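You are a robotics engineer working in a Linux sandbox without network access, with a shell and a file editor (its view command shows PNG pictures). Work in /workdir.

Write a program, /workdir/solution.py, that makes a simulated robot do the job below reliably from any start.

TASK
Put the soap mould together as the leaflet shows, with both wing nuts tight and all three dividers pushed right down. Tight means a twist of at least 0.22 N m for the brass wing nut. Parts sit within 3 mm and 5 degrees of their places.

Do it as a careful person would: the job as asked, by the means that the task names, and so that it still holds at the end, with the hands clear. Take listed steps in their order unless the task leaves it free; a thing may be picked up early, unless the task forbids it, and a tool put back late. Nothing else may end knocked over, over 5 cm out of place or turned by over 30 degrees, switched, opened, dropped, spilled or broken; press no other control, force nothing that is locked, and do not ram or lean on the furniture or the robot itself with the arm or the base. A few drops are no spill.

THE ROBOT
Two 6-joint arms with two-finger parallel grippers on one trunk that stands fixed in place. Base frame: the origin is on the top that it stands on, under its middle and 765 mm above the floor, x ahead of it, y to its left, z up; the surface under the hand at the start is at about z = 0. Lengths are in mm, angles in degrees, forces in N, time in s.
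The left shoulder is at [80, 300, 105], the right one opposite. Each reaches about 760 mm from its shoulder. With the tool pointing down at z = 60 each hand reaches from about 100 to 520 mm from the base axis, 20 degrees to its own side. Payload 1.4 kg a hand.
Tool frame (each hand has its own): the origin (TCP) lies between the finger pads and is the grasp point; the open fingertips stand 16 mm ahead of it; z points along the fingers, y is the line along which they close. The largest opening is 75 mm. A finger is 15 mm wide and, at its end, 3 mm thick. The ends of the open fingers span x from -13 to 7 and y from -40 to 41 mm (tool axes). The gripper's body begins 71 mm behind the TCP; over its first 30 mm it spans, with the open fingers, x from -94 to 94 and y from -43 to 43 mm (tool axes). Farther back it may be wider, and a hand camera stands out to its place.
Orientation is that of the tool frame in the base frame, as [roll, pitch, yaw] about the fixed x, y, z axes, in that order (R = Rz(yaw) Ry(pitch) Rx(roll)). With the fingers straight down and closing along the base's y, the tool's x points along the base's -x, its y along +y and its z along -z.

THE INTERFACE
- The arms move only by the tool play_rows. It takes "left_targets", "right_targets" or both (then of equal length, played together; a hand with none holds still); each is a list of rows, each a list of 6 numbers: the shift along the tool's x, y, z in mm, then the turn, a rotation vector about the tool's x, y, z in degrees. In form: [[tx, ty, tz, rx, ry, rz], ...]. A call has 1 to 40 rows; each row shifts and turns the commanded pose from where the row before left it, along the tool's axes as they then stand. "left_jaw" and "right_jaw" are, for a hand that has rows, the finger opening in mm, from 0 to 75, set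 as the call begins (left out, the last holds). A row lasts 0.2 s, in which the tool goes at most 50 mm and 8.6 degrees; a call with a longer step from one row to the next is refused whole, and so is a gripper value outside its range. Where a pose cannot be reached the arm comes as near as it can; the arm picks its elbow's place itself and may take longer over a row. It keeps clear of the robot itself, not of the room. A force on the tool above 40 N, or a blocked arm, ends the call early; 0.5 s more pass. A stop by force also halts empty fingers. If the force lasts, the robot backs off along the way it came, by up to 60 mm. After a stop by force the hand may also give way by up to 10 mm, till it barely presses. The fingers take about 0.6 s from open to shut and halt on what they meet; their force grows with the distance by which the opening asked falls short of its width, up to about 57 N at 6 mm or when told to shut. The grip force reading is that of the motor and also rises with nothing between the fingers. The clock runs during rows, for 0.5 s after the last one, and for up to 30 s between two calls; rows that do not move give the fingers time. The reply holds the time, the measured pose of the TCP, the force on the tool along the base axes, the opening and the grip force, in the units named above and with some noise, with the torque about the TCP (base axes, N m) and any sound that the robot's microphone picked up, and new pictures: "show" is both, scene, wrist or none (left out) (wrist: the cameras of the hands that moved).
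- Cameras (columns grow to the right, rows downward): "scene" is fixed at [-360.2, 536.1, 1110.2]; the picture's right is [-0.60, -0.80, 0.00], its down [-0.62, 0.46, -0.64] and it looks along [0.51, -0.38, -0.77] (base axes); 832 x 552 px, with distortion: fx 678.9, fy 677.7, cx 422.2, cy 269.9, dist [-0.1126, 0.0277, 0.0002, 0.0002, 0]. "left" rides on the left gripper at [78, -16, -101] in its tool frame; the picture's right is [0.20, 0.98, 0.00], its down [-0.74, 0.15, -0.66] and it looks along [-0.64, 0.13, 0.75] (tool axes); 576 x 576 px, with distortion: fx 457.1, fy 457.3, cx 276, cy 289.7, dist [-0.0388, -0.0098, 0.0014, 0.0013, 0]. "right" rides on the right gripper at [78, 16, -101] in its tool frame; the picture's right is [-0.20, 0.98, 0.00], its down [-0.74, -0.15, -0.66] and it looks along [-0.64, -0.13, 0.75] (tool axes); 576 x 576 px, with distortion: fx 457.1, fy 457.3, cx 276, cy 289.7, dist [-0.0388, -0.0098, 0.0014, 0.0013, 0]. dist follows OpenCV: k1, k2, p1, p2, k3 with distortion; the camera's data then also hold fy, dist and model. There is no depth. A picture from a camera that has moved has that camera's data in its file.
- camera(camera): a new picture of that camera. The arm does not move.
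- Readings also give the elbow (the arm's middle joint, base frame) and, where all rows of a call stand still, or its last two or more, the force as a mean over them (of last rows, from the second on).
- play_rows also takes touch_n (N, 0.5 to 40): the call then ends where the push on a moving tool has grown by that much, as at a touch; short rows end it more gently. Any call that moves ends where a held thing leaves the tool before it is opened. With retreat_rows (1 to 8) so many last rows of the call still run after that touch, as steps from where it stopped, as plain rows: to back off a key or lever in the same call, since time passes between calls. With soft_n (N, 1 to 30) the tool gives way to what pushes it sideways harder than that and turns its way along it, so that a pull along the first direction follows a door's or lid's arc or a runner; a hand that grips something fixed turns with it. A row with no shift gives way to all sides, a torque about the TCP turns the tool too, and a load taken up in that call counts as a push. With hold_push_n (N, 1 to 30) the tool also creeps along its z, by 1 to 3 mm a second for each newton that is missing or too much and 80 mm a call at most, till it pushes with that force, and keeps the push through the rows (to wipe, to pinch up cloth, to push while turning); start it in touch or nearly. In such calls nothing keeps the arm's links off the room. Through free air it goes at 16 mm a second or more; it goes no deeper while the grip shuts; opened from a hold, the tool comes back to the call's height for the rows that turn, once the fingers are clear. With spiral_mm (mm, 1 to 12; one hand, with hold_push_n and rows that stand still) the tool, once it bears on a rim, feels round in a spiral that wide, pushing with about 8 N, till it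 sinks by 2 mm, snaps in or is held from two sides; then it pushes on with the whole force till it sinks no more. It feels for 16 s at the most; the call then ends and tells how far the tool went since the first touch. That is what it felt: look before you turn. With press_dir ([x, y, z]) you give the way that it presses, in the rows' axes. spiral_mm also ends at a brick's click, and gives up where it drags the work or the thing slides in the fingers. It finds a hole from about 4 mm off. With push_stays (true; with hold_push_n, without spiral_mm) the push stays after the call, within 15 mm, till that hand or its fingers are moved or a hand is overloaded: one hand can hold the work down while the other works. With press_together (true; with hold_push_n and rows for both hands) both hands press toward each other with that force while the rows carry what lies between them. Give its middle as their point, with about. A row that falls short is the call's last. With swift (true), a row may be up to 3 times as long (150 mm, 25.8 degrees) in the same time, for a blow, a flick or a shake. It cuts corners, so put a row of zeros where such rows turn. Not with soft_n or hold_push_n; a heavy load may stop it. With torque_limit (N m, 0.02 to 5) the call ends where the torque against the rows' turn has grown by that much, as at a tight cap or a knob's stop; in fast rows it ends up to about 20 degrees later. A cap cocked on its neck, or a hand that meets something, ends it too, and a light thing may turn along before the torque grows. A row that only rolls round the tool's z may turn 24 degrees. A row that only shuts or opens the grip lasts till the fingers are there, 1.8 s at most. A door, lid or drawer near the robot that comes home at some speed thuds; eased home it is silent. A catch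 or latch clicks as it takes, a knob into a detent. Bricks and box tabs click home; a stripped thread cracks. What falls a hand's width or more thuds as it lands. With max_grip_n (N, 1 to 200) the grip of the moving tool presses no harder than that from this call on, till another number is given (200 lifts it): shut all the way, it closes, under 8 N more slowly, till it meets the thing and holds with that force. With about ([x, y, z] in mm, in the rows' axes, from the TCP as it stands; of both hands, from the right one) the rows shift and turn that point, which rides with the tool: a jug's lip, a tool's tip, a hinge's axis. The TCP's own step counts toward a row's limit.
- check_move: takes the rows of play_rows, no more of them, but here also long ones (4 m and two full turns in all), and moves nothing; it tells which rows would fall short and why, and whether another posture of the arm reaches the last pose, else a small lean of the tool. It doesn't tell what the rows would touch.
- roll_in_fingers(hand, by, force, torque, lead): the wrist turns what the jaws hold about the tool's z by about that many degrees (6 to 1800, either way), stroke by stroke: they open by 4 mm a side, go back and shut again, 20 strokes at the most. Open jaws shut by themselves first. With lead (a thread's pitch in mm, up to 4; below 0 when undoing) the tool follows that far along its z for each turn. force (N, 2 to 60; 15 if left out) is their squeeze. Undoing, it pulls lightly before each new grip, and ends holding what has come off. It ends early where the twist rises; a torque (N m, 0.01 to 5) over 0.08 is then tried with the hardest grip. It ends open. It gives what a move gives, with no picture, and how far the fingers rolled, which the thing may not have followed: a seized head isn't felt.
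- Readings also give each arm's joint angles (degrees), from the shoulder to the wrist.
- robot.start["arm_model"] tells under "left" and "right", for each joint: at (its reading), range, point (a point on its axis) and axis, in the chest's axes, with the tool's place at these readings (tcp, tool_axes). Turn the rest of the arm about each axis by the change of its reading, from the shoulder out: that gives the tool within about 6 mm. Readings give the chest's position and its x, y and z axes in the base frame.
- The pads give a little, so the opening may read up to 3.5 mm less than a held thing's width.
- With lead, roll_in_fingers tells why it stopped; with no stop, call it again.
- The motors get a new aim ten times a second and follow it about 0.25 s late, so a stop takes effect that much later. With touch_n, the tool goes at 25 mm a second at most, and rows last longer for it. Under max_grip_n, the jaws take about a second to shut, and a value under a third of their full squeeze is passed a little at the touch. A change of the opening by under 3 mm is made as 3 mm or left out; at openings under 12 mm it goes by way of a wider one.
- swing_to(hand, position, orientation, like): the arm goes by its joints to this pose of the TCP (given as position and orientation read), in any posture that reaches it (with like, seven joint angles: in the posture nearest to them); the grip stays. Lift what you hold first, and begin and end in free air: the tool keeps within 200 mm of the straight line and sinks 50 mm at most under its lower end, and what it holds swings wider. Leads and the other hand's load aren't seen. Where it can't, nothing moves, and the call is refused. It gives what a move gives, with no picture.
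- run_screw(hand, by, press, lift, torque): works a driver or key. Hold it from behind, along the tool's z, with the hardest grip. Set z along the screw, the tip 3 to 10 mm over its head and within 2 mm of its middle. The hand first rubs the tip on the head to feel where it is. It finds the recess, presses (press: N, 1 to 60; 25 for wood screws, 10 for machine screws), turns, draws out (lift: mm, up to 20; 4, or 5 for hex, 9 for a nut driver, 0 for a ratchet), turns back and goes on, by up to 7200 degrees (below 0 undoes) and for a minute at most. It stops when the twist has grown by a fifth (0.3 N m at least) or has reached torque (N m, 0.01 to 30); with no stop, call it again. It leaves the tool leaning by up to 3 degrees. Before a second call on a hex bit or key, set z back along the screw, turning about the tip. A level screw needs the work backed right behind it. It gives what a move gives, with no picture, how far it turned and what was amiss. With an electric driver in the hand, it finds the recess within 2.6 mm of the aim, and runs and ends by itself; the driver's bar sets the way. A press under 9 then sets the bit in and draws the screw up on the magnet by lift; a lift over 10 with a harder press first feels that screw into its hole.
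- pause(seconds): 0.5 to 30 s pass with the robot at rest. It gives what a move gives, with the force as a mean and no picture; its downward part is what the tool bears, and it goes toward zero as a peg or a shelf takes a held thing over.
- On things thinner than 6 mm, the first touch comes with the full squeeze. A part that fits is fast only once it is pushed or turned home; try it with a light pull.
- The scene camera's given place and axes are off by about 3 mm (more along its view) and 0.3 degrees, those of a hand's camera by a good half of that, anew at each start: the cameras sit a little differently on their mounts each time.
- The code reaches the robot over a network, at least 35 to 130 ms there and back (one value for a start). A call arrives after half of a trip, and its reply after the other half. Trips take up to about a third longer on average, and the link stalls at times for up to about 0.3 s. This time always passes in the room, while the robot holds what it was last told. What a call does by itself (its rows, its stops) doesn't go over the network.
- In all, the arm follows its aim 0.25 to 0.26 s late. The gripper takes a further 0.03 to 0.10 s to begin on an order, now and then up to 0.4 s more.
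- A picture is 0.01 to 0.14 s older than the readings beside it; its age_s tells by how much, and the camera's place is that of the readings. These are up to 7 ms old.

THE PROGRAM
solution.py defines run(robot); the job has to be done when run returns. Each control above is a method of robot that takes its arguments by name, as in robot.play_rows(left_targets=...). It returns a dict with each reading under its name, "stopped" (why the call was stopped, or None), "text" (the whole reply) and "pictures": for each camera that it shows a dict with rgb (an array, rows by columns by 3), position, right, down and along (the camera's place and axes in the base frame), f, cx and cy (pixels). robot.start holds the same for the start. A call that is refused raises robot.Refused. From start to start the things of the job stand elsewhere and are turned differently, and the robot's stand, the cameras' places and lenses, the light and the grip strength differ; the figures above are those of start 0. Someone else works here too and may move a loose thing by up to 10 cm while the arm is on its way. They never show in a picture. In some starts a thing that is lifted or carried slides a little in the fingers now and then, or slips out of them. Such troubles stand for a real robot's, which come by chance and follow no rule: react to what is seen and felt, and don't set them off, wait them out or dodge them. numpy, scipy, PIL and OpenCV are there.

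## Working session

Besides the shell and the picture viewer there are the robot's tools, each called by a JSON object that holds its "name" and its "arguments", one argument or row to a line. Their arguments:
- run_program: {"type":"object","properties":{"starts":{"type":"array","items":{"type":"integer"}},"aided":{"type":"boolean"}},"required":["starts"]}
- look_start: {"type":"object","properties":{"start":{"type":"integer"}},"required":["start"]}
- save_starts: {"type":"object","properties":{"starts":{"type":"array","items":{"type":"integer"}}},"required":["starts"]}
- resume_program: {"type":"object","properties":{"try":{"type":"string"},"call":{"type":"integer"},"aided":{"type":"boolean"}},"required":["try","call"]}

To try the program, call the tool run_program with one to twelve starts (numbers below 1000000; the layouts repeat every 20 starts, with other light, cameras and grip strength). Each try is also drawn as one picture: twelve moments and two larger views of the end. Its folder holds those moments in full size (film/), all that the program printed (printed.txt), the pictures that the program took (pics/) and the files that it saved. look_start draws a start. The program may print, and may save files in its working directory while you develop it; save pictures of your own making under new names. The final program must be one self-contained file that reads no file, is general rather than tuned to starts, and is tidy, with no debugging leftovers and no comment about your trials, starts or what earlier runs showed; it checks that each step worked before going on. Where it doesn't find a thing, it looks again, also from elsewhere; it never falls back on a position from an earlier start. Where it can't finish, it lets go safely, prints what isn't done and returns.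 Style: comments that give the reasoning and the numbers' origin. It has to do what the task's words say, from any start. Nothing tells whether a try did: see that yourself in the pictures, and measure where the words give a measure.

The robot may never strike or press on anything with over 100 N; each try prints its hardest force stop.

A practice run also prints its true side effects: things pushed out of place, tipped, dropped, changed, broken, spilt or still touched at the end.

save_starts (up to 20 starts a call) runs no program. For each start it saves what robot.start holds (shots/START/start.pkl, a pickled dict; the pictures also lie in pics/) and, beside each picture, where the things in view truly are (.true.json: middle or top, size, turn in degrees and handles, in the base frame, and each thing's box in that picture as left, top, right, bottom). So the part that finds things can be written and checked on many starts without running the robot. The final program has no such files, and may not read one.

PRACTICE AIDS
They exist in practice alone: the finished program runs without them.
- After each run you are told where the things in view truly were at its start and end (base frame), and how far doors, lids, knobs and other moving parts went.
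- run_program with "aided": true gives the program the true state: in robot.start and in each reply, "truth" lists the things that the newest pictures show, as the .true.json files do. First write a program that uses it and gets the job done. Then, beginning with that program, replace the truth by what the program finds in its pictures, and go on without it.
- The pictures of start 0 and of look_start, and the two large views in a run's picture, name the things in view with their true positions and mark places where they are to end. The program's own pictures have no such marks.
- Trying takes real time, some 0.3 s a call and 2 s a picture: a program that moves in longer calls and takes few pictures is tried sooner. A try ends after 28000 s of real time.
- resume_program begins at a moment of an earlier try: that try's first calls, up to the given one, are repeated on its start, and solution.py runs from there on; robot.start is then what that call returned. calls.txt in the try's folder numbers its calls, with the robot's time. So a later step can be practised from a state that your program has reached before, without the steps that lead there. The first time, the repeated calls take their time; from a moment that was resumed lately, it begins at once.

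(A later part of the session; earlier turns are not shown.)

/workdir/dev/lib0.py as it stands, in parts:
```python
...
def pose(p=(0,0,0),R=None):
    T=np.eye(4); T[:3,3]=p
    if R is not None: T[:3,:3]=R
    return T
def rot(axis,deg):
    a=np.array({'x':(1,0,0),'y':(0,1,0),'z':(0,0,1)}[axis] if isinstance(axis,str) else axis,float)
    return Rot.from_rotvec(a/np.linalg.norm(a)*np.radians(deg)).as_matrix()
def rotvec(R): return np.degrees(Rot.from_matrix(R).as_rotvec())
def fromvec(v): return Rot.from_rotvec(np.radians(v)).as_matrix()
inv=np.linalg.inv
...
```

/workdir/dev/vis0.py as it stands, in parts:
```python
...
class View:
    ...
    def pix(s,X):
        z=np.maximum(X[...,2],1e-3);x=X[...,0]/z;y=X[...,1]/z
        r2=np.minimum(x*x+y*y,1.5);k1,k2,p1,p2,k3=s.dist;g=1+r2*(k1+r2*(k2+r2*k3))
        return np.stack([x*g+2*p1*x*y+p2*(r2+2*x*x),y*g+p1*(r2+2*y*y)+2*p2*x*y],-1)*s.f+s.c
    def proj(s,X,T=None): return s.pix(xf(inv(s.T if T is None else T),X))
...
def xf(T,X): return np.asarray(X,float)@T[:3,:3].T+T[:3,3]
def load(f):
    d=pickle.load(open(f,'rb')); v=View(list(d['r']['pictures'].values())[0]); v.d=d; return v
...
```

View /workdir/v/a.png

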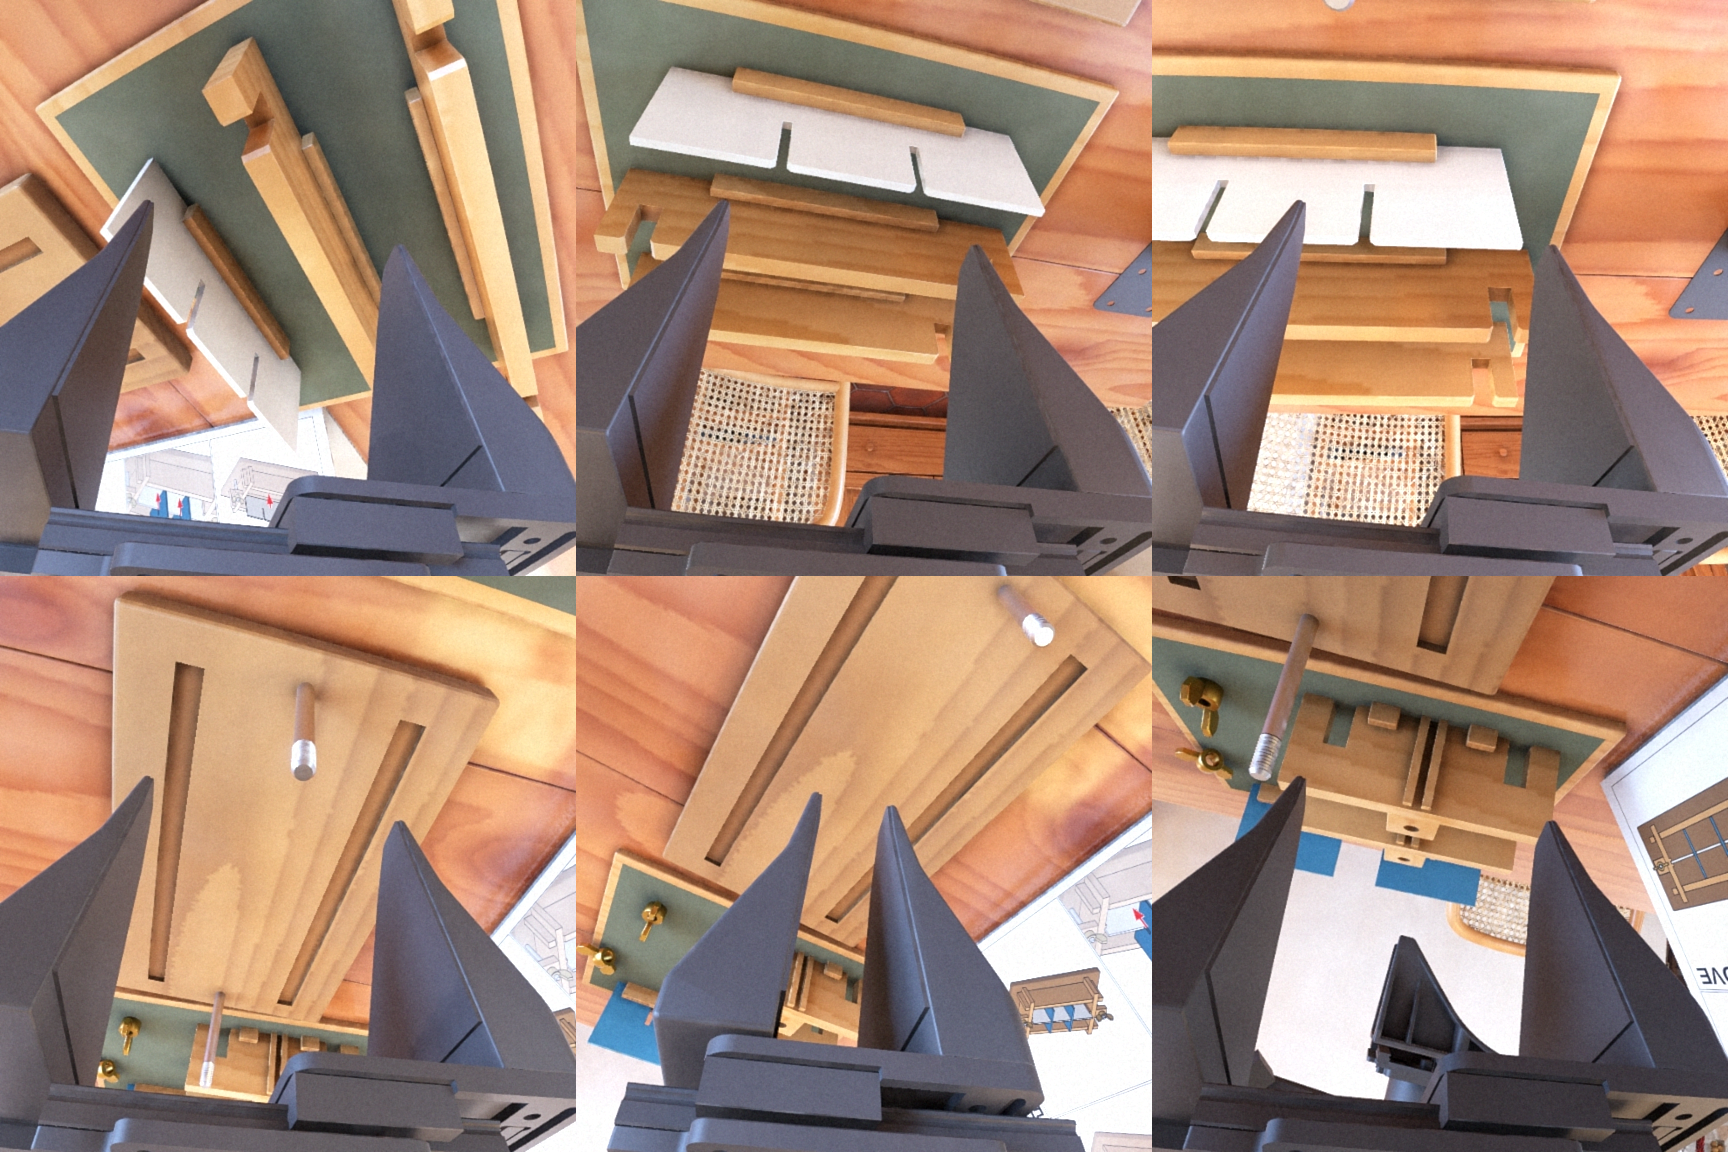

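View /workdir/v/b.png

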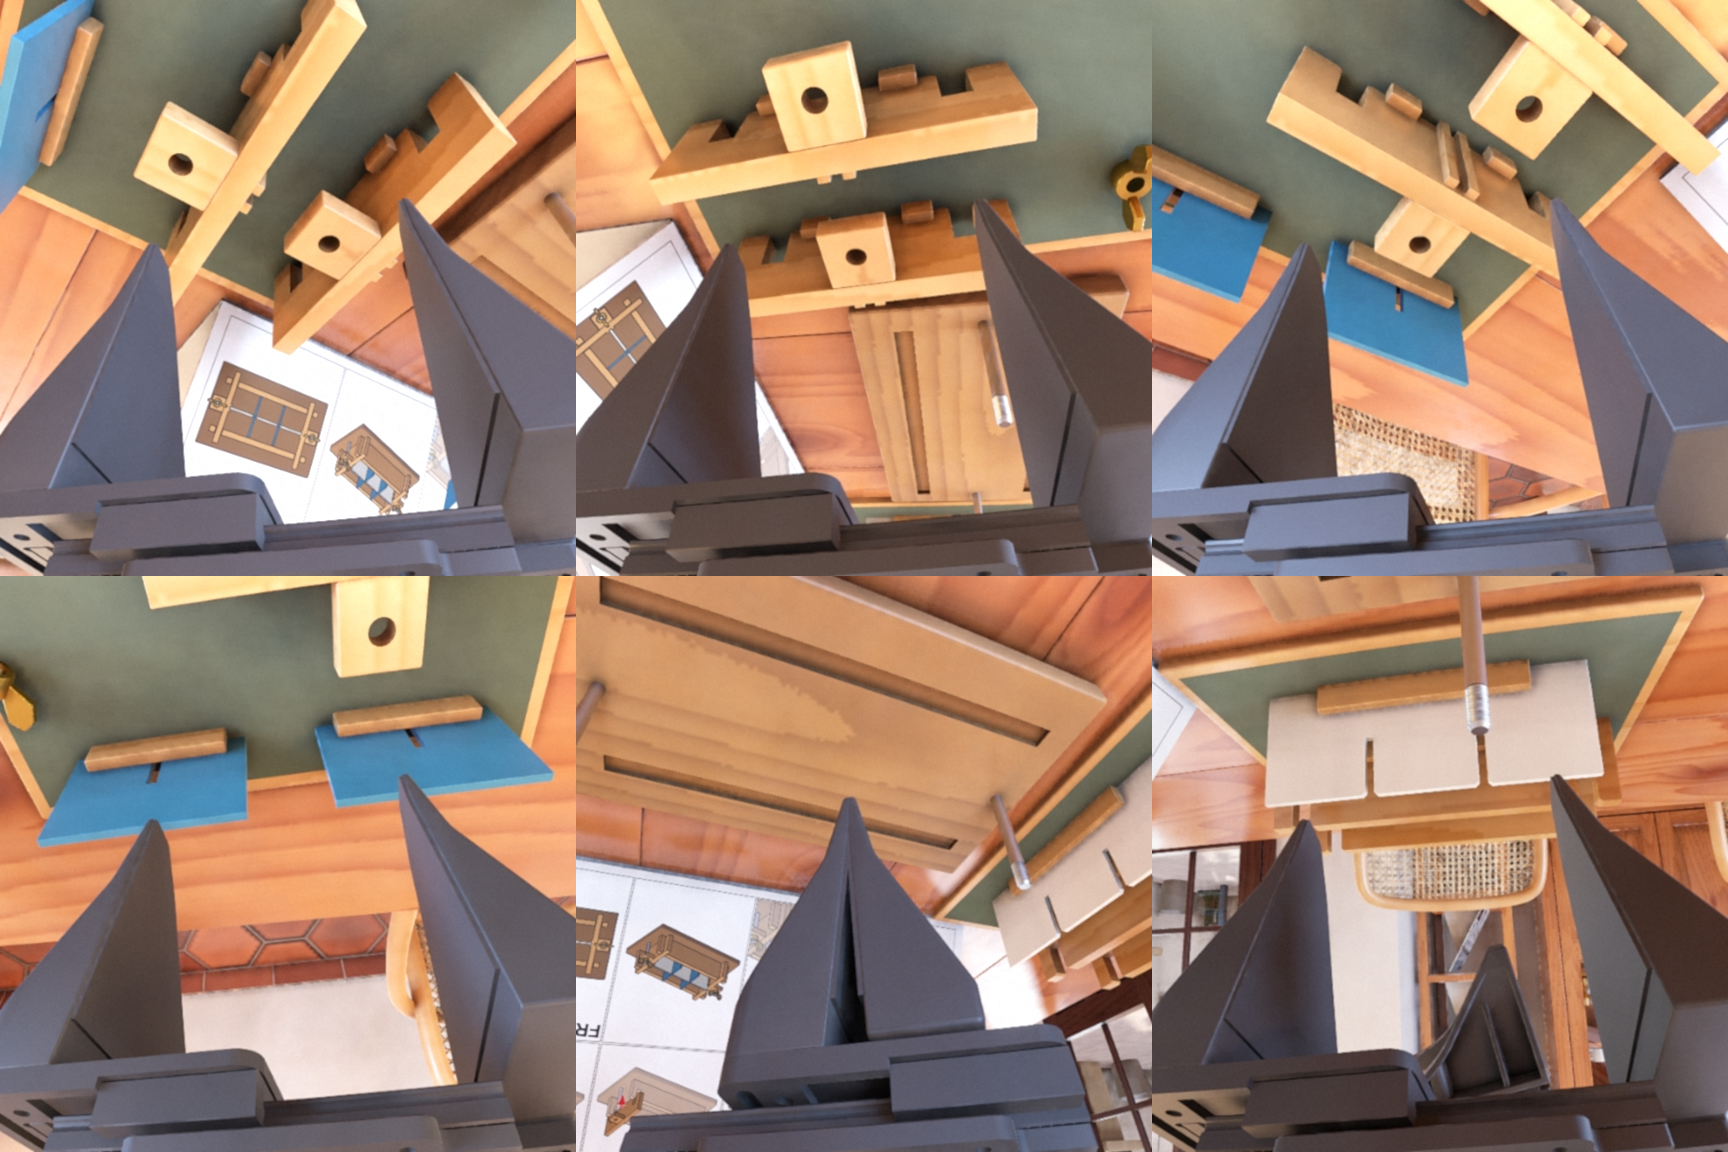

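```bash
cd /workdir
cat > dev/meas.py <<'EOF'
from vis0 import *
import glob,sys
from scipy.ndimage import map_coordinates
P0=dict(bt=16,gy=51,gw=13,gl=241,gd=4,sx=120,sr=4,st=92,
 nx=99,nw=13,nd=28,
 ey=51,ew=13,ed=28,lug=30,lugw=30,lugt=12,lugz=56,rib=5,ribw=4,ribg=5,ribz=56,ribz0=0,hx=21,hr=5,
 lx=31,lw=5,ld=34, sw=5,sd=34,
 rim=7,rh=24,rw=8,srl=120,srg=13,lrl=110,lrg=5,brl=56,brg=5,erx=27,erl=14,erg=13,ex=40,ey1=74.5,ey2=4.5,bx1=-61,bx2=64,by=-78,bh=8,LL=185,SL=89,DH=68,EL=150,SH=60,EH=56,SLL=240,BL=280,BW=170,TH=12,DT=4)
def B(x0,x1,y0,y1,z0,z1): return [[min(x0,x1),min(y0,y1),min(z0,z1)],[max(x0,x1),max(y0,y1),max(z0,z1)]]
def comb(L,t,H,slots,z0,z1):
    xs=[-L/2]+[v for c,w in slots for v in (c-w/2,c+w/2)]+[L/2]
    return [B(-L/2,L/2,-t/2,t/2,*((0,z0) if z0>0 else (z1,H)))]+[B(xs[i],xs[i+1],-t/2,t/2,z0,z1) for i in range(0,len(xs),2)]
def shapes(p):
    globals().update(p); S={}
    z=bt-gd
    S['base']=[B(-BL/2,BL/2,-BW/2,BW/2,0,z),B(-BL/2,BL/2,-gy+gw/2,gy-gw/2,z,bt)]+[B(-BL/2,BL/2,s*(gy+gw/2),s*BW/2,z,bt) for s in(-1,1)]+[B(a*gl/2,a*BL/2,s*(gy-gw/2),s*(gy+gw/2),z,bt) for s in(-1,1) for a in(-1,1)]
    S['side']=comb(SLL,TH,SH,[(-nx,nw),(nx,nw)],SH-nd,SH)
    S['end']=comb(EL,TH,EH,[(-ey,ew),(ey,ew)],0,ed)+[B(-lugw/2,lugw/2,-TH/2,-TH/2-lug,lugz-lugt,lugz)]+[B(s*ribg/2,s*(ribg/2+ribw),TH/2,TH/2+rib,ribz0,ribz) for s in(-1,1)]
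    S['long']=comb(LL,DT,DH,[(-lx,lw),(lx,lw)],DH-ld,DH)
    S['short']=comb(SL,DT,DH,[(0,sw)],0,sd)
    rails=lambda x,y,l,g:[B(x-l/2,x+l/2,y+s*g/2,y+s*(g/2+rw),bh,rh) for s in(-1,1)]
    S['lb']=[B(-140,140,-110,110,0,bh)]+rails(0,70,srl,srg)+rails(0,0,srl,srg)+rails(0,-70,lrl,lrg)
    S['rb']=[B(-140,140,-110,110,0,bh)]+rails(bx1,by,brl,brg)+rails(bx2,by,brl,brg)+[b for y in(ey1,ey2) for s in(-1,1) for b in rails(ex+s*erx,y,erl,erg)]
    return {k:np.array(v,float) for k,v in S.items()}
def curves(p,name,cam,n=None):
    """extra edges: (points,tangents)"""
    globals().update(p); P=[];T=[]
    if name=='base':
        for s in(-1,1):
            d=cam[:2]-[s*sx,0]; d/=np.linalg.norm(d)
            for k in(-1,1):
                for z in np.linspace(bt+3,st-4,16): P.append([s*sx-k*sr*d[1],k*sr*d[0],z]);T.append([0,0,1])
    if name=='end':
        for a in np.linspace(0,2*np.pi,16,endpoint=False): P.append([hr*np.cos(a),-hx+hr*np.sin(a),lugz]);T.append([-np.sin(a),np.cos(a),0])
    if name in('lb','rb'):
        for s in(-1,1):
            for u in np.linspace(-.97,.97,50):
                P.append([u*(140-rim),s*(110-rim),bh]);T.append([1,0,0]);P.append([s*(140-rim),u*(110-rim),bh]);T.append([0,1,0])
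    return np.array(P).reshape(-1,3),np.array(T,float).reshape(-1,3)
def inside(bx,X): return ((X[:,None]>bx[:,0])&(X[:,None]<bx[:,1])).all(2).any(1)
def samples(bx,step=3):
    I=[];F=[];A=[]
    for i,(lo,hi) in enumerate(bx):
        for a in range(3):
            b,c=(a+1)%3,(a+2)%3; n=max(1,int(round((hi[a]-lo[a])/step)))
            for u in(0,1):
                for w in(0,1):
                    f=np.zeros((n,3));f[:,a]=(np.arange(n)+.5)/n;f[:,b]=u;f[:,c]=w
                    X=lo+f*(hi-lo); q=[]
                    for sb,sc in((1,1),(1,-1),(-1,-1),(-1,1)):
                        e=np.zeros(3);e[b]=sb*.05;e[c]=sc*.05;e[a]=1e-3;q.append(inside(bx,X+e))
                    ok=np.sum(q,0)%2==1
                    I+=[i]*ok.sum();F+=list(f[ok]);A+=[a]*ok.sum()
    I=np.array(I);F=np.array(F);A=np.array(A)
    return I,F,np.eye(3)[A]
def hidden(cam,X,bx):
    d=X-cam; d=np.where(np.abs(d)<1e-9,1e-9,d)
    t0=(bx[:,0]+.06-cam)/d[:,None];t1=(bx[:,1]-.06-cam)/d[:,None]
    a=np.minimum(t0,t1).max(2);b=np.maximum(t0,t1).min(2)
    return ((a<b+0)&(a<1)&(b>0)).any(1)
def gripmask(v):
    im=cv2.GaussianBlur(v.rgb,(0,0),1.5).astype(float); r,g,b=im[...,0],im[...,1],im[...,2]
    m=(((b>g-3)&(b<r+60)&(g<r+25)&(im.max(2)<175))|(im.max(2)<70)&(b>.7*r)&(g<r+12)).astype(np.uint8); m[470:]=1
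    m=cv2.morphologyEx(m,cv2.MORPH_OPEN,np.ones((3,3)))
    n,l=cv2.connectedComponents(m); m=(l==l[520,288]).astype(np.uint8)
    m=cv2.morphologyEx(m,cv2.MORPH_CLOSE,np.ones((15,15)))
    return cv2.dilate(m,np.ones((9,9)))>0
def objects(start):
    O=[]
    for t in json.load(open(f'/workdir/shots/{start}/pics/000_scene.true.json'))['things']:
        n=t['name'];c=np.array(t['centre']);y=t['yaw']
        if n=='soap mould base': O.append(['base',pose([c[0],c[1],0],rot('z',y))])
        if n=='soap mould side': O.append(['side',pose([c[0],c[1],8],rot('z',y))])
        if n=='long soap divider': O.append(['long',pose([c[0],c[1],8],rot('z',y))])
        if n=='short soap divider': O.append(['short',pose([c[0],c[1],8],rot('z',y))])
        if n=='soap mould end': O.append(['end',pose([c[0],c[1],8],rot('z',y+90))@pose([0,12.5,0])])
        if 'mould parts board' in n: O.append([n[0]+'b',pose([c[0],c[1],0],rot('z',y+90))])
    return O
def points(v,O,p,S,SM):
    """visible samples: list per object of (selector, local P, local T)"""
    out=[]
    for n,T in O:
        cam=xf(inv(T),v.T[:3,3]); I,F,A=SM[n]; bx=S[n]
        P,Tn=curves(p,n,cam); P=np.vstack([bx[I,0]+F*(bx[I,1]-bx[I,0]),P]);Tn=np.vstack([A,Tn])
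        X=xf(T,P); Xc=xf(inv(v.T),X); uv=v.pix(Xc)
        ok=(Xc[:,2]>30)&(np.abs(Xc[:,:2]).max(1)<Xc[:,2])&(uv>6).all(1)&(uv[:,0]<v.w-7)&(uv[:,1]<v.h-7)
        idx=np.flatnonzero(ok); idx=idx[~v.mask[uv[idx,1].astype(int),uv[idx,0].astype(int)]]
        for m,U in O:
            if len(idx): idx=idx[~hidden(xf(inv(U),v.T[:3,3]),xf(inv(U),X[idx]),S[m])]
        t=v.proj(xf(T,P[idx]+Tn[idx]*.5))-uv[idx]; l=np.linalg.norm(t,axis=1)
        k=l>.1; idx=idx[k]; t=t[k]/l[k,None]
        out.append(dict(idx=idx,uv=uv[idx],t=t,n=np.c_[-t[:,1],t[:,0]],X=X[idx],cam=cam))
    return out
def profile(v,uv,n,R):
    s=np.arange(-R-1,R+1.01,.5); t=np.c_[n[:,1],-n[:,0]]; acc=0
    for k in(-2,0,2):
        m=(uv[:,None]+s[None,:,None]*n[:,None]+k*t[:,None]).astype(np.float32)
        acc=acc+cv2.remap(v.img,m[...,0],m[...,1],cv2.INTER_LINEAR,borderMode=cv2.BORDER_REPLICATE)
    acc/=3; g=np.linalg.norm(acc[:,2:]-acc[:,:-2],axis=2)
    return s[1:-1],g
def peaks(v,uv,n,R,sig):
    s,g=profile(v,uv,n,R); c=g[:,1:-1]; pk=(c>=g[:,:-2])&(c>g[:,2:])&(c>3)
    off=s[1:-1]+.25*(g[:,2:]-g[:,:-2])/np.maximum(2*c-g[:,2:]-g[:,:-2],1e-6)
    sc=np.where(pk,np.sqrt(np.minimum(c,40))*np.exp(-.5*(off/sig)**2),0); j=sc.argmax(1); r=np.arange(len(j))
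    return off[r,j],np.where(sc[r,j]>0,np.minimum(c[r,j],20)/20,0)
def move(T,d): return pose(T[:3,3]+d[:3],fromvec(d[3:])@T[:3,:3])
def camjac(v,X,n):
    J=[];u0=v.proj(X)
    for k in range(6):
        d=np.zeros(6);d[k]=1e-2;J.append(((v.proj(X,move(v.T,d))-u0)*n).sum(1)/1e-2)
    return np.array(J).T
def orient(v,blur):
    gx=cv2.Sobel(v.img,cv2.CV_32F,1,0)/8;gy=cv2.Sobel(v.img,cv2.CV_32F,0,1)/8; M=[]
    for k in range(8):
        a=k*np.pi/8; e=np.linalg.norm(gx*np.cos(a)+gy*np.sin(a),axis=2); o=np.linalg.norm(-gx*np.sin(a)+gy*np.cos(a),axis=2)
        e=np.maximum(e-1.5*o,0); e=e/(e+8); e[v.mask]=.12; M.append(cv2.GaussianBlur(cv2.dilate(e,np.ones((3,3))),(0,0),blur))
    return np.array(M)
def camfit(v,O,p,S,SM,sigs=(6,4,3,2,1.5,1,1)):
    for sig in sigs:
        pts=points(v,O,p,S,SM); uv,n,X=[np.vstack([a[k] for a in pts]) for k in('uv','n','X')]
        off,w=peaks(v,uv,n,np.ceil(2.5*sig),sig); J=camjac(v,X,n); d=np.zeros(6)
        for i in range(5):
            ww=w/(1+((off-J@d)/(sig*.6))**2); d=np.linalg.solve(J.T@(J*ww[:,None])+np.diag([.05]*3+[.1]*3),J.T@(ww*off))
        v.T=move(v.T,d)
    return (w*np.exp(-.5*(off/.8)**2)).mean()
def coarse(v,O,p,S,SM):
    M=orient(v,2.); pts=points(v,O,p,S,SM); uv,n,X=[np.vstack([a[k] for a in pts]) for k in('uv','n','X')]
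    k=np.random.RandomState(0).permutation(len(X))[:400];uv,n,X=uv[k],n[k],X[k]
    ob=np.round(np.arctan2(n[:,1],n[:,0])/(np.pi/8)).astype(int)%8
    Xc=xf(inv(v.T),X); g=np.arange(-6,6.1,.4); H=np.array([(a,b,c) for a in g for b in g for c in np.arange(-5,5.1,1)])
    u=v.pix(np.einsum('nj,hjk->hnk',Xc,fromvec(H))).round().astype(int)
    ok=((u>=0)&(u<576)).all(2); u=np.clip(u,0,575); sc=np.where(ok,M[ob[None],u[...,1],u[...,0]],.12).mean(1)
    T0=v.T.copy();best=(-1,None)
    for i in range(4):
        j=sc.argmax(); v.T=T0@pose(R=fromvec(H[j])); q=camfit(v,O,p,S,SM)
        if q>best[0]: best=(q,v.T)
        sc[np.linalg.norm((H-H[j])*[1,1,.4],axis=1)<1]=0
    v.T=best[1]; return best[0]
def draw(v,O,p,S,SM,z=1):
    im=cv2.resize(v.rgb[...,::-1],None,fx=z,fy=z,interpolation=cv2.INTER_CUBIC)
    for a in points(v,O,p,S,SM):
        for u in (a['uv']+.5)*z-.5: cv2.circle(im,tuple(np.round(u*16).astype(int)),12,(255,0,255),-1,cv2.LINE_AA,4)
    return im
if __name__=='__main__':
    p=P0;S=shapes(p);SM={k:samples(b) for k,b in S.items()}; res={}
    for run,st in(('003_start2',2),('003_start11',11),('002_start0',0)):
        O=objects(st)
        for f in sorted(glob.glob(f'/workdir/runs/{run}/*.pkl')):
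            if any(k in f for k in('logs','start.pkl','leaf')): continue
            v=load(f);v.mask=gripmask(v); q=coarse(v,O,p,S,SM); res[f]=v.T
            print(st,f.split('/')[-1][:-4],round(q,2),(v.T[:3,3]-v.Tread[:3,3]).round(0),rotvec(v.T[:3,:3]@v.Tread[:3,:3].T).round(1),end=' | ',flush=True)
    pickle.dump(res,open('cams0.pkl','wb'))
EOF
cd dev; time python3 meas.py
```

```text
92 01_lb 0.56 [-0. -0.  7.] [-3.6  1.8  1.2] | 92 02_lb 0.53 [-1.  3.  2.] [-3.7  2.   1.5] | 92 03_lb 0.57 [ 3. -1. 11.] [-4.1  1.5  1. ] | 92 04_lb 0.61 [8. 1. 8.] [-3.2  3.1  1.5] | 92 05_lb 0.55 [8. 0. 8.] [-3.   3.5  1.7] | 92 06_base 0.5 [-4.  4. -5.] [-0.7  2.   1.4] | 92 07_base 0.53 [2. 7. 3.] [-1.4  3.9  1. ] | 92 08_base 0.7 [  6.  11. -10.] [-1.2  4.2  1.2] | 92 09_base 0.54 [ 3. 11. -3.] [-0.7  4.1  1.5] | 92 10_base 0.56 [4. 9. 1.] [0.3 4.2 1.2] | 92 11_base 0.51 [ 2. 10.  3.] [-0.6  4.1  1.3] | 92 12_base 0.49 [5. 4. 5.] [1.  4.4 1.4] | 92 13_end 0.53 [-0. 13. -2.] [0.2 3.8 0.5] | 92 14_end 0.48 [-1. 12. -4.] [0.8 3.3 0.3] | 92 15_rb 0.45 [-9. -3. -4.] [ 0.6 -3.7  3.1] | 92 16_rb 0.44 [-2.  0. -1.] [-0.4 -2.9  3.1] | 92 17_rb 0.46 [1. 3. 4.] [ 0.2 -2.8  3.1] | 92 18_rb 0.55 [-12.   0.  -1.] [ 0.2 -3.5  3.1] | 92 19_rb 0.58 [-12.   6.   3.] [-1.3 -3.1  2.9] | 92 20_rb 0.46 [-7. -1.  1.] [-0.2 -1.9  2.7] | 92 21_nut 0.4 [-4. -1.  4.] [ 2.1 -1.7  2.5] | 92 22_nut 0.56 [-3.  7.  1.] [ 0.7 -2.8  2.6] | 92 23_nut 0.36 [-9. -1. -3.] [ 0.5 -3.5  2.7] | 92 24_nut 0.43 [-0.  3.  5.] [ 0.7 -2.7  2.9] | 92 25_base 0.45 [-1.  0. -9.] [ 3.2 -2.2  2.7] | 92 26_base 0.49 [-11.  -3. -12.] [ 2.5 -3.7  3.2] | 92 27_base 0.55 [ 3.  5. -6.] [ 2.8 -1.4  2.6] | 92 28_base 0.41 [-3.  7. -6.] [ 2.3 -3.2  2.5] | 92 29_base 0.54 [-3.  3. -8.] [ 2.5 -2.7  2.8] | 92 30_base 0.53 [-7.  3. -7.] [ 2.2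 -2.7  2.4] | 92 31_base 0.56 [-9.  2. -7.] [ 2.2 -2.6  2.7] | 92 32_long 0.56 [-1.  8.  0.] [ 1.5 -4.   2.4] | 92 33_long 0.54 [-4.  5. -1.] [ 1.2 -3.7  2.3] | 92 01_lb 0.59 [ 3. -1.  1.] [-1.3  0.8  2.1] | 92 02_lb 0.51 [-1. -1. -1.] [-1.1  0.6  2.1] | 92 03_lb 0.52 [ 5. -1.  2.] [-1.1  0.8  1.9] | 92 04_lb 0.6 [ 5.  4. -0.] [-0.8  0.7  2.2] | 92 05_lb 0.52 [5. 3. 0.] [-0.7  0.8  2.2] | 92 06_base 0.61 [-3.  1. -7.] [-0.2  1.   2.3] | 92 07_base 0.58 [-0. -1. -4.] [0.4 1.  1.9] | 92 08_base 0.63 [-5.  4. -8.] [-0.1  0.8  2.2] | 92 09_base 0.58 [-3.  6. -7.] [-0.3  1.1  2.2] | 92 10_base 0.57 [-1.  8. -7.] [0.2 1.1 2. ] | 92 11_base 0.6 [-1.  5. -6.] [-0.2  1.1  2. ] | 92 12_base 0.51 [-1.  6. -6.] [-0.4  0.7  1.8] | 92 13_end 0.58 [-2.  1. -2.] [1.3 1.9 1. ] | 92 14_end 0.5 [ 1.  2. -3.] [1.4 1.8 0.8] | 92 15_rb 0.57 [-0.  3. -6.] [-0.3 -1.5 -1.9] | 92 16_rb 0.56 [-4.  5. -5.] [-0.5 -1.3 -2.3] | 92 17_rb 0.58 [-6.  3. -2.] [-0.7 -0.9 -2.2] | 92 18_rb 0.5 [ 2. -1. -4.] [ 0.1 -1.2 -1.6] | 92 19_rb 0.61 [ 3. -1. -3.] [-1.  -0.7 -1.8] | 92 20_rb 0.56 [ 4.  1. -4.] [-1.  -0.9 -2. ] | 92 21_nut 0.45 [-2. -0. -4.] [ 1.1 -1.4 -2. ] | 92 22_nut 0.59 [-6.  4. -1.] [-1.  -0.6 -2.2] | 92 23_nut 0.4 [ 1.  2. -4.] [ 0.3 -0.9 -2. ] | 92 24_nut 0.51 [-5.  2. -2.] [ 0.2 -0.5 -2.1] | 92 25_base 0.5 [ -7.   0. -10.] [ 0.8 -1.1 -2.1] | 92 26_base 0.57 [ -4.   7. -10.] [-0.4 -1.3 -1.9] | 92 27_base 0.61 [-8.  0. -7.] [ 0.1 -0.5 -2. ] | 92 28_base 0.39 [-8.  2. -7.] [ 0.4 -0.8 -2.3] | 92 29_base 0.55 [-6.  3. -9.] [ 0.5 -0.6 -2.3] | 92 30_base 0.52 [-5.  3. -8.] [ 0.6 -0.7 -2.3] | 92 31_base 0.53 [-4.  2. -9.] [ 0.9 -1.  -2.2] | 92 32_long 0.59 [-6.  3. -1.] [-0.5  0.5 -1.6] | 92 33_long 0.58 [-6.  4. -3.] [-0.   0.4 -1.9] | 92 base1 0.66 [-3.  2. -3.] [-0.9  0.2  0.1] | 92 base2 0.59 [-6.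  4. -4.] [-1.1  0.1 -0.1] | 92 base3 0.59 [-3. -2.  3.] [-0.   1.5  0.2] | 92 lb1 0.5 [-5.  0.  3.] [-1.4 -0.6 -0.4] | 92 nut1 0.45 [-12.   3.  -5.] [ 1.9 -2.6 -1.7] | 92 nut2 0.46 [-4.  0.  5.] [ 2.3 -2.7 -1.6] | 92 rb1 0.56 [-8.  1. -5.] [ 2.  -3.3 -0.7] | 92 rb2 0.52 [-11.   3.  -2.] [ 0.6 -3.3 -1.6] | 92 rb3 0.55 [-1. -3.  5.] [ 1.7 -2.8 -1.8] | 
real	5m4.956s
user	3m3.467s
sys	0m31.902s
```

```bash
cd /workdir/dev; cat > bundle.py <<'EOF'
import os; os.environ['OPENBLAS_NUM_THREADS']='1'
from meas import *
import meas
state=pickle.load(open('bundle.pkl','rb')) if os.path.exists('bundle.pkl') else None
cams=state['cams'] if state else pickle.load(open('cams0.pkl','rb'))
p=dict(P0); 
if state: p.update(state['p'])
for a in sys.argv[2:]:
    k,x=a.split('=');p[k]=float(x)
OB=state['OB'] if state else {s:objects(s) for s in(0,2,11)}
V=[]
for f,T in cams.items():
    v=load(f);v.mask=gripmask(v);v.T=T;v.st=int(f.split('start')[1].split('/')[0]);v.f_=f;V.append(v)
fixed={'bh','ribz0','SH','DH','EH','st'}
names=[k for k in p if k not in fixed]
def allP(p,S,SM,n,cam):
    I,F,A=SM[n];bx=S[n];return np.vstack([bx[I,0]+F*(bx[I,1]-bx[I,0]),curves(p,n,cam)[0]])
for sig in eval(sys.argv[1]):
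    S=shapes(p);SM={k:samples(b,4) for k,b in S.items()}
    dP={n:[] for n in S}; c0=np.array([0,300.,100])
    for k in names:
        q=dict(p);q[k]+=1e-3;S2=shapes(q)
        for n in S: dP[n].append((allP(q,S2,SM,n,c0)-allP(p,S,SM,n,c0))/1e-3)
    shapes(p); dP={n:np.array(a) for n,a in dP.items()}; dP['base'][names.index('sr')]=0
    oi={};N=len(names)
    for s in OB:
        for i in range(len(OB[s])): oi[s,i]=N;N+=3
    rows=[]
    for v in V:
        O=OB[v.st];pts=points(v,O,p,S,SM); Js=[];offs=[];ws=[];Jc=[]
        alluv=np.vstack([a['uv'] for a in pts])
        for i,a in enumerate(pts):
            if not len(a['idx']): continue
            off,w=peaks(v,a['uv'],a['n'],np.ceil(2.5*sig),sig); jc=camjac(v,a['X'],a['n']); g=-jc[:,:3]
            d=alluv[None]-a['uv'][:,None]; dn=np.abs((d*a['n'][:,None]).sum(2));dt=np.abs((d*a['t'][:,None]).sum(2))
            w=w*~((dn>.6)&(dn<3.5)&(dt<5)).any(1)
            J=np.zeros((len(off),N));T=O[i][1]
            J[:,:len(names)]=np.einsum('knj,nj->nk',dP[O[i][0]][:,a['idx']]@T[:3,:3].T,g)
            r=a['X']-T[:3,3];k=oi[v.st,i];J[:,k]=g[:,0];J[:,k+1]=g[:,1];J[:,k+2]=(-r[:,1]*g[:,0]+r[:,0]*g[:,1])*np.pi/180
            Js.append(J);offs.append(off);ws.append(w);Jc.append(jc)
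        rows.append((np.vstack(Js),np.vstack(Jc),np.hstack(offs),np.hstack(ws)))
    x=np.zeros(N);dc=[np.zeros(6) for v in V]
    pr=np.full(N,.5)
    for s in OB:
        i=[o[0] for o in OB[s]].index('base');pr[oi[s,i]:oi[s,i]+3]=1e6
    for it in range(5):
        H=np.diag(pr);b=np.zeros(N);sv=[]
        for (J,Jc,off,w),d in zip(rows,dc):
            e=off-J@x-Jc@d;ww=w/(1+(e/(.5*sig))**2);A=inv(Jc.T@(Jc*ww[:,None])+np.eye(6)*.1);C=J.T@(Jc*ww[:,None]);bc=Jc.T@(ww*off)
            H=H+J.T@(J*ww[:,None])-C@A@C.T;b+=J.T@(ww*off)-C@A@bc;sv.append((A,C,bc))
        x=np.linalg.solve(H,b);dc=[A@(bc-C.T@x) for A,C,bc in sv]
    for k,d in zip(names,x): p[k]+=d
    for (s,i),k in oi.items(): OB[s][i][1]=move(OB[s][i][1],np.array([x[k],x[k+1],0,0,0,x[k+2]]))
    for v,d in zip(V,dc): v.T=move(v.T,d)
    print(sig,np.median(np.abs(np.hstack([r[2][r[3]>.5] for r in rows]))).round(2),flush=True)
print({k:round(float(x),1) for k,x in p.items()})
pickle.dump(dict(p=p,OB=OB,cams={v.f_:v.T for v in V}),open('bundle.pkl','wb'))
EOF
cat > showb.py <<'EOF'
from meas import *
st=pickle.load(open('bundle.pkl','rb'));p=st['p'];S=shapes(p);SM={k:samples(b,3) for k,b in S.items()}
ims=[]
for a in sys.argv[1:]:
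    f=[k for k in st['cams'] if a in k][0];v=load(f);v.mask=gripmask(v);v.T=st['cams'][f]
    ims.append(draw(v,st['OB'][int(f.split('start')[1].split('/')[0])],p,S,SM,1.6)[:640])
cv2.imwrite('/workdir/v/a.png',np.vstack([np.hstack(ims[i:i+2]) for i in range(0,len(ims),2)]))
EOF
time python3 bundle.py "[5,4,4,3,3,2,2,1.5]"; python3 showb.py start2/04 start2/17 start2/18 start2/06
```

```text
5 0.63
4 0.39
4 0.38
3 0.31
3 0.3
2 0.29
2 0.27
1.5 0.27
{'bt': 18.8, 'gy': 51.2, 'gw': 12.7, 'gl': 241.2, 'gd': -0.1, 'sx': 122.6, 'sr': 4.0, 'st': 92.0, 'nx': 99.2, 'nw': 13.0, 'nd': 28.2, 'ey': 51.1, 'ew': 12.8, 'ed': 28.8, 'lug': 31.0, 'lugw': 29.5, 'lugt': 11.9, 'lugz': 56.2, 'rib': 4.0, 'ribw': 5.1, 'ribg': 4.9, 'ribz': 54.2, 'ribz0': 0.0, 'hx': 23.1, 'hr': 4.7, 'lx': 31.1, 'lw': 4.7, 'ld': 34.3, 'sw': 4.9, 'sd': 34.1, 'rim': 7.8, 'rh': 23.1, 'rw': 6.2, 'srl': 119.8, 'srg': 12.4, 'lrl': 120.2, 'lrg': 4.3, 'brl': 65.5, 'brg': 4.5, 'erx': 28.2, 'erl': 15.5, 'erg': 12.7, 'ex': 40.3, 'ey1': 75.1, 'ey2': 4.9, 'bx1': -62.5, 'bx2': 63.8, 'by': -78.3, 'bh': 8.0, 'LL': 185.0, 'SL': 88.5, 'DH': 68.0, 'EL': 150.2, 'SH': 60.0, 'EH': 56.0, 'SLL': 240.5, 'BL': 280.9, 'BW': 169.8, 'TH': 12.1, 'DT': 4.0}
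real	1m53.232s
user	1m24.274s
sys	0m1.529s
```

View /workdir/v/a.png

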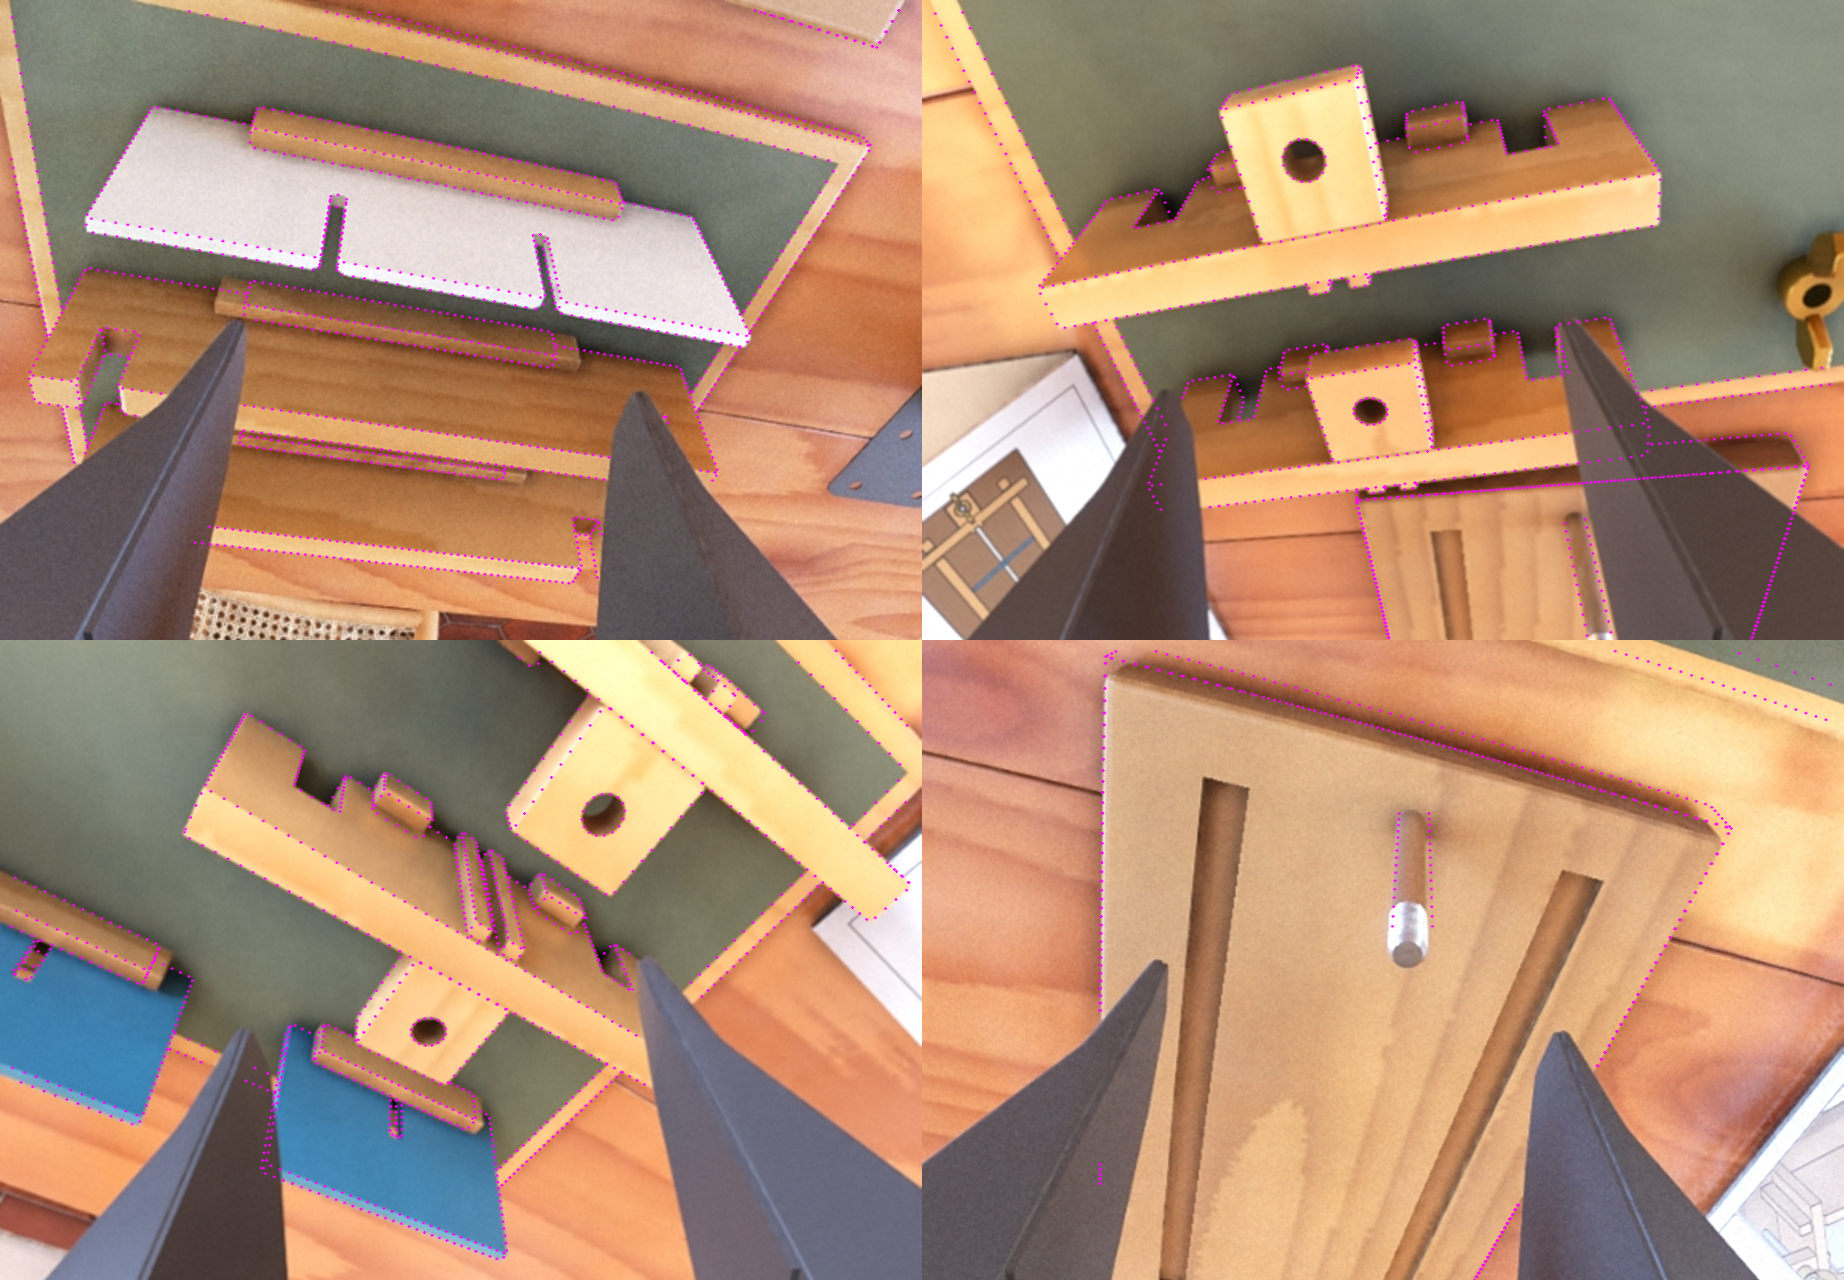

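```bash
cd /workdir/dev; sed -i "s/fixed={'bh',/fixed={'gd','sr','bh',/" bundle.py; time python3 bundle.py "[4,4,3,3,2,2,1.5,1.5]" gd=4 srl=140 brl=70 bt=18; python3 showb.py start2/06 start11/07 start2/25 start11/13
```

```text
Traceback (most recent call last):
  File "/workdir/dev/bundle.py", line 24, in <module>
    shapes(p); dP={n:np.array(a) for n,a in dP.items()}; dP['base'][names.index('sr')]=0
                                                                    ~~~~~~~~~~~^^^^^^
ValueError: 'sr' is not in list

real	0m9.715s
user	0m5.073s
sys	0m0.598s
```

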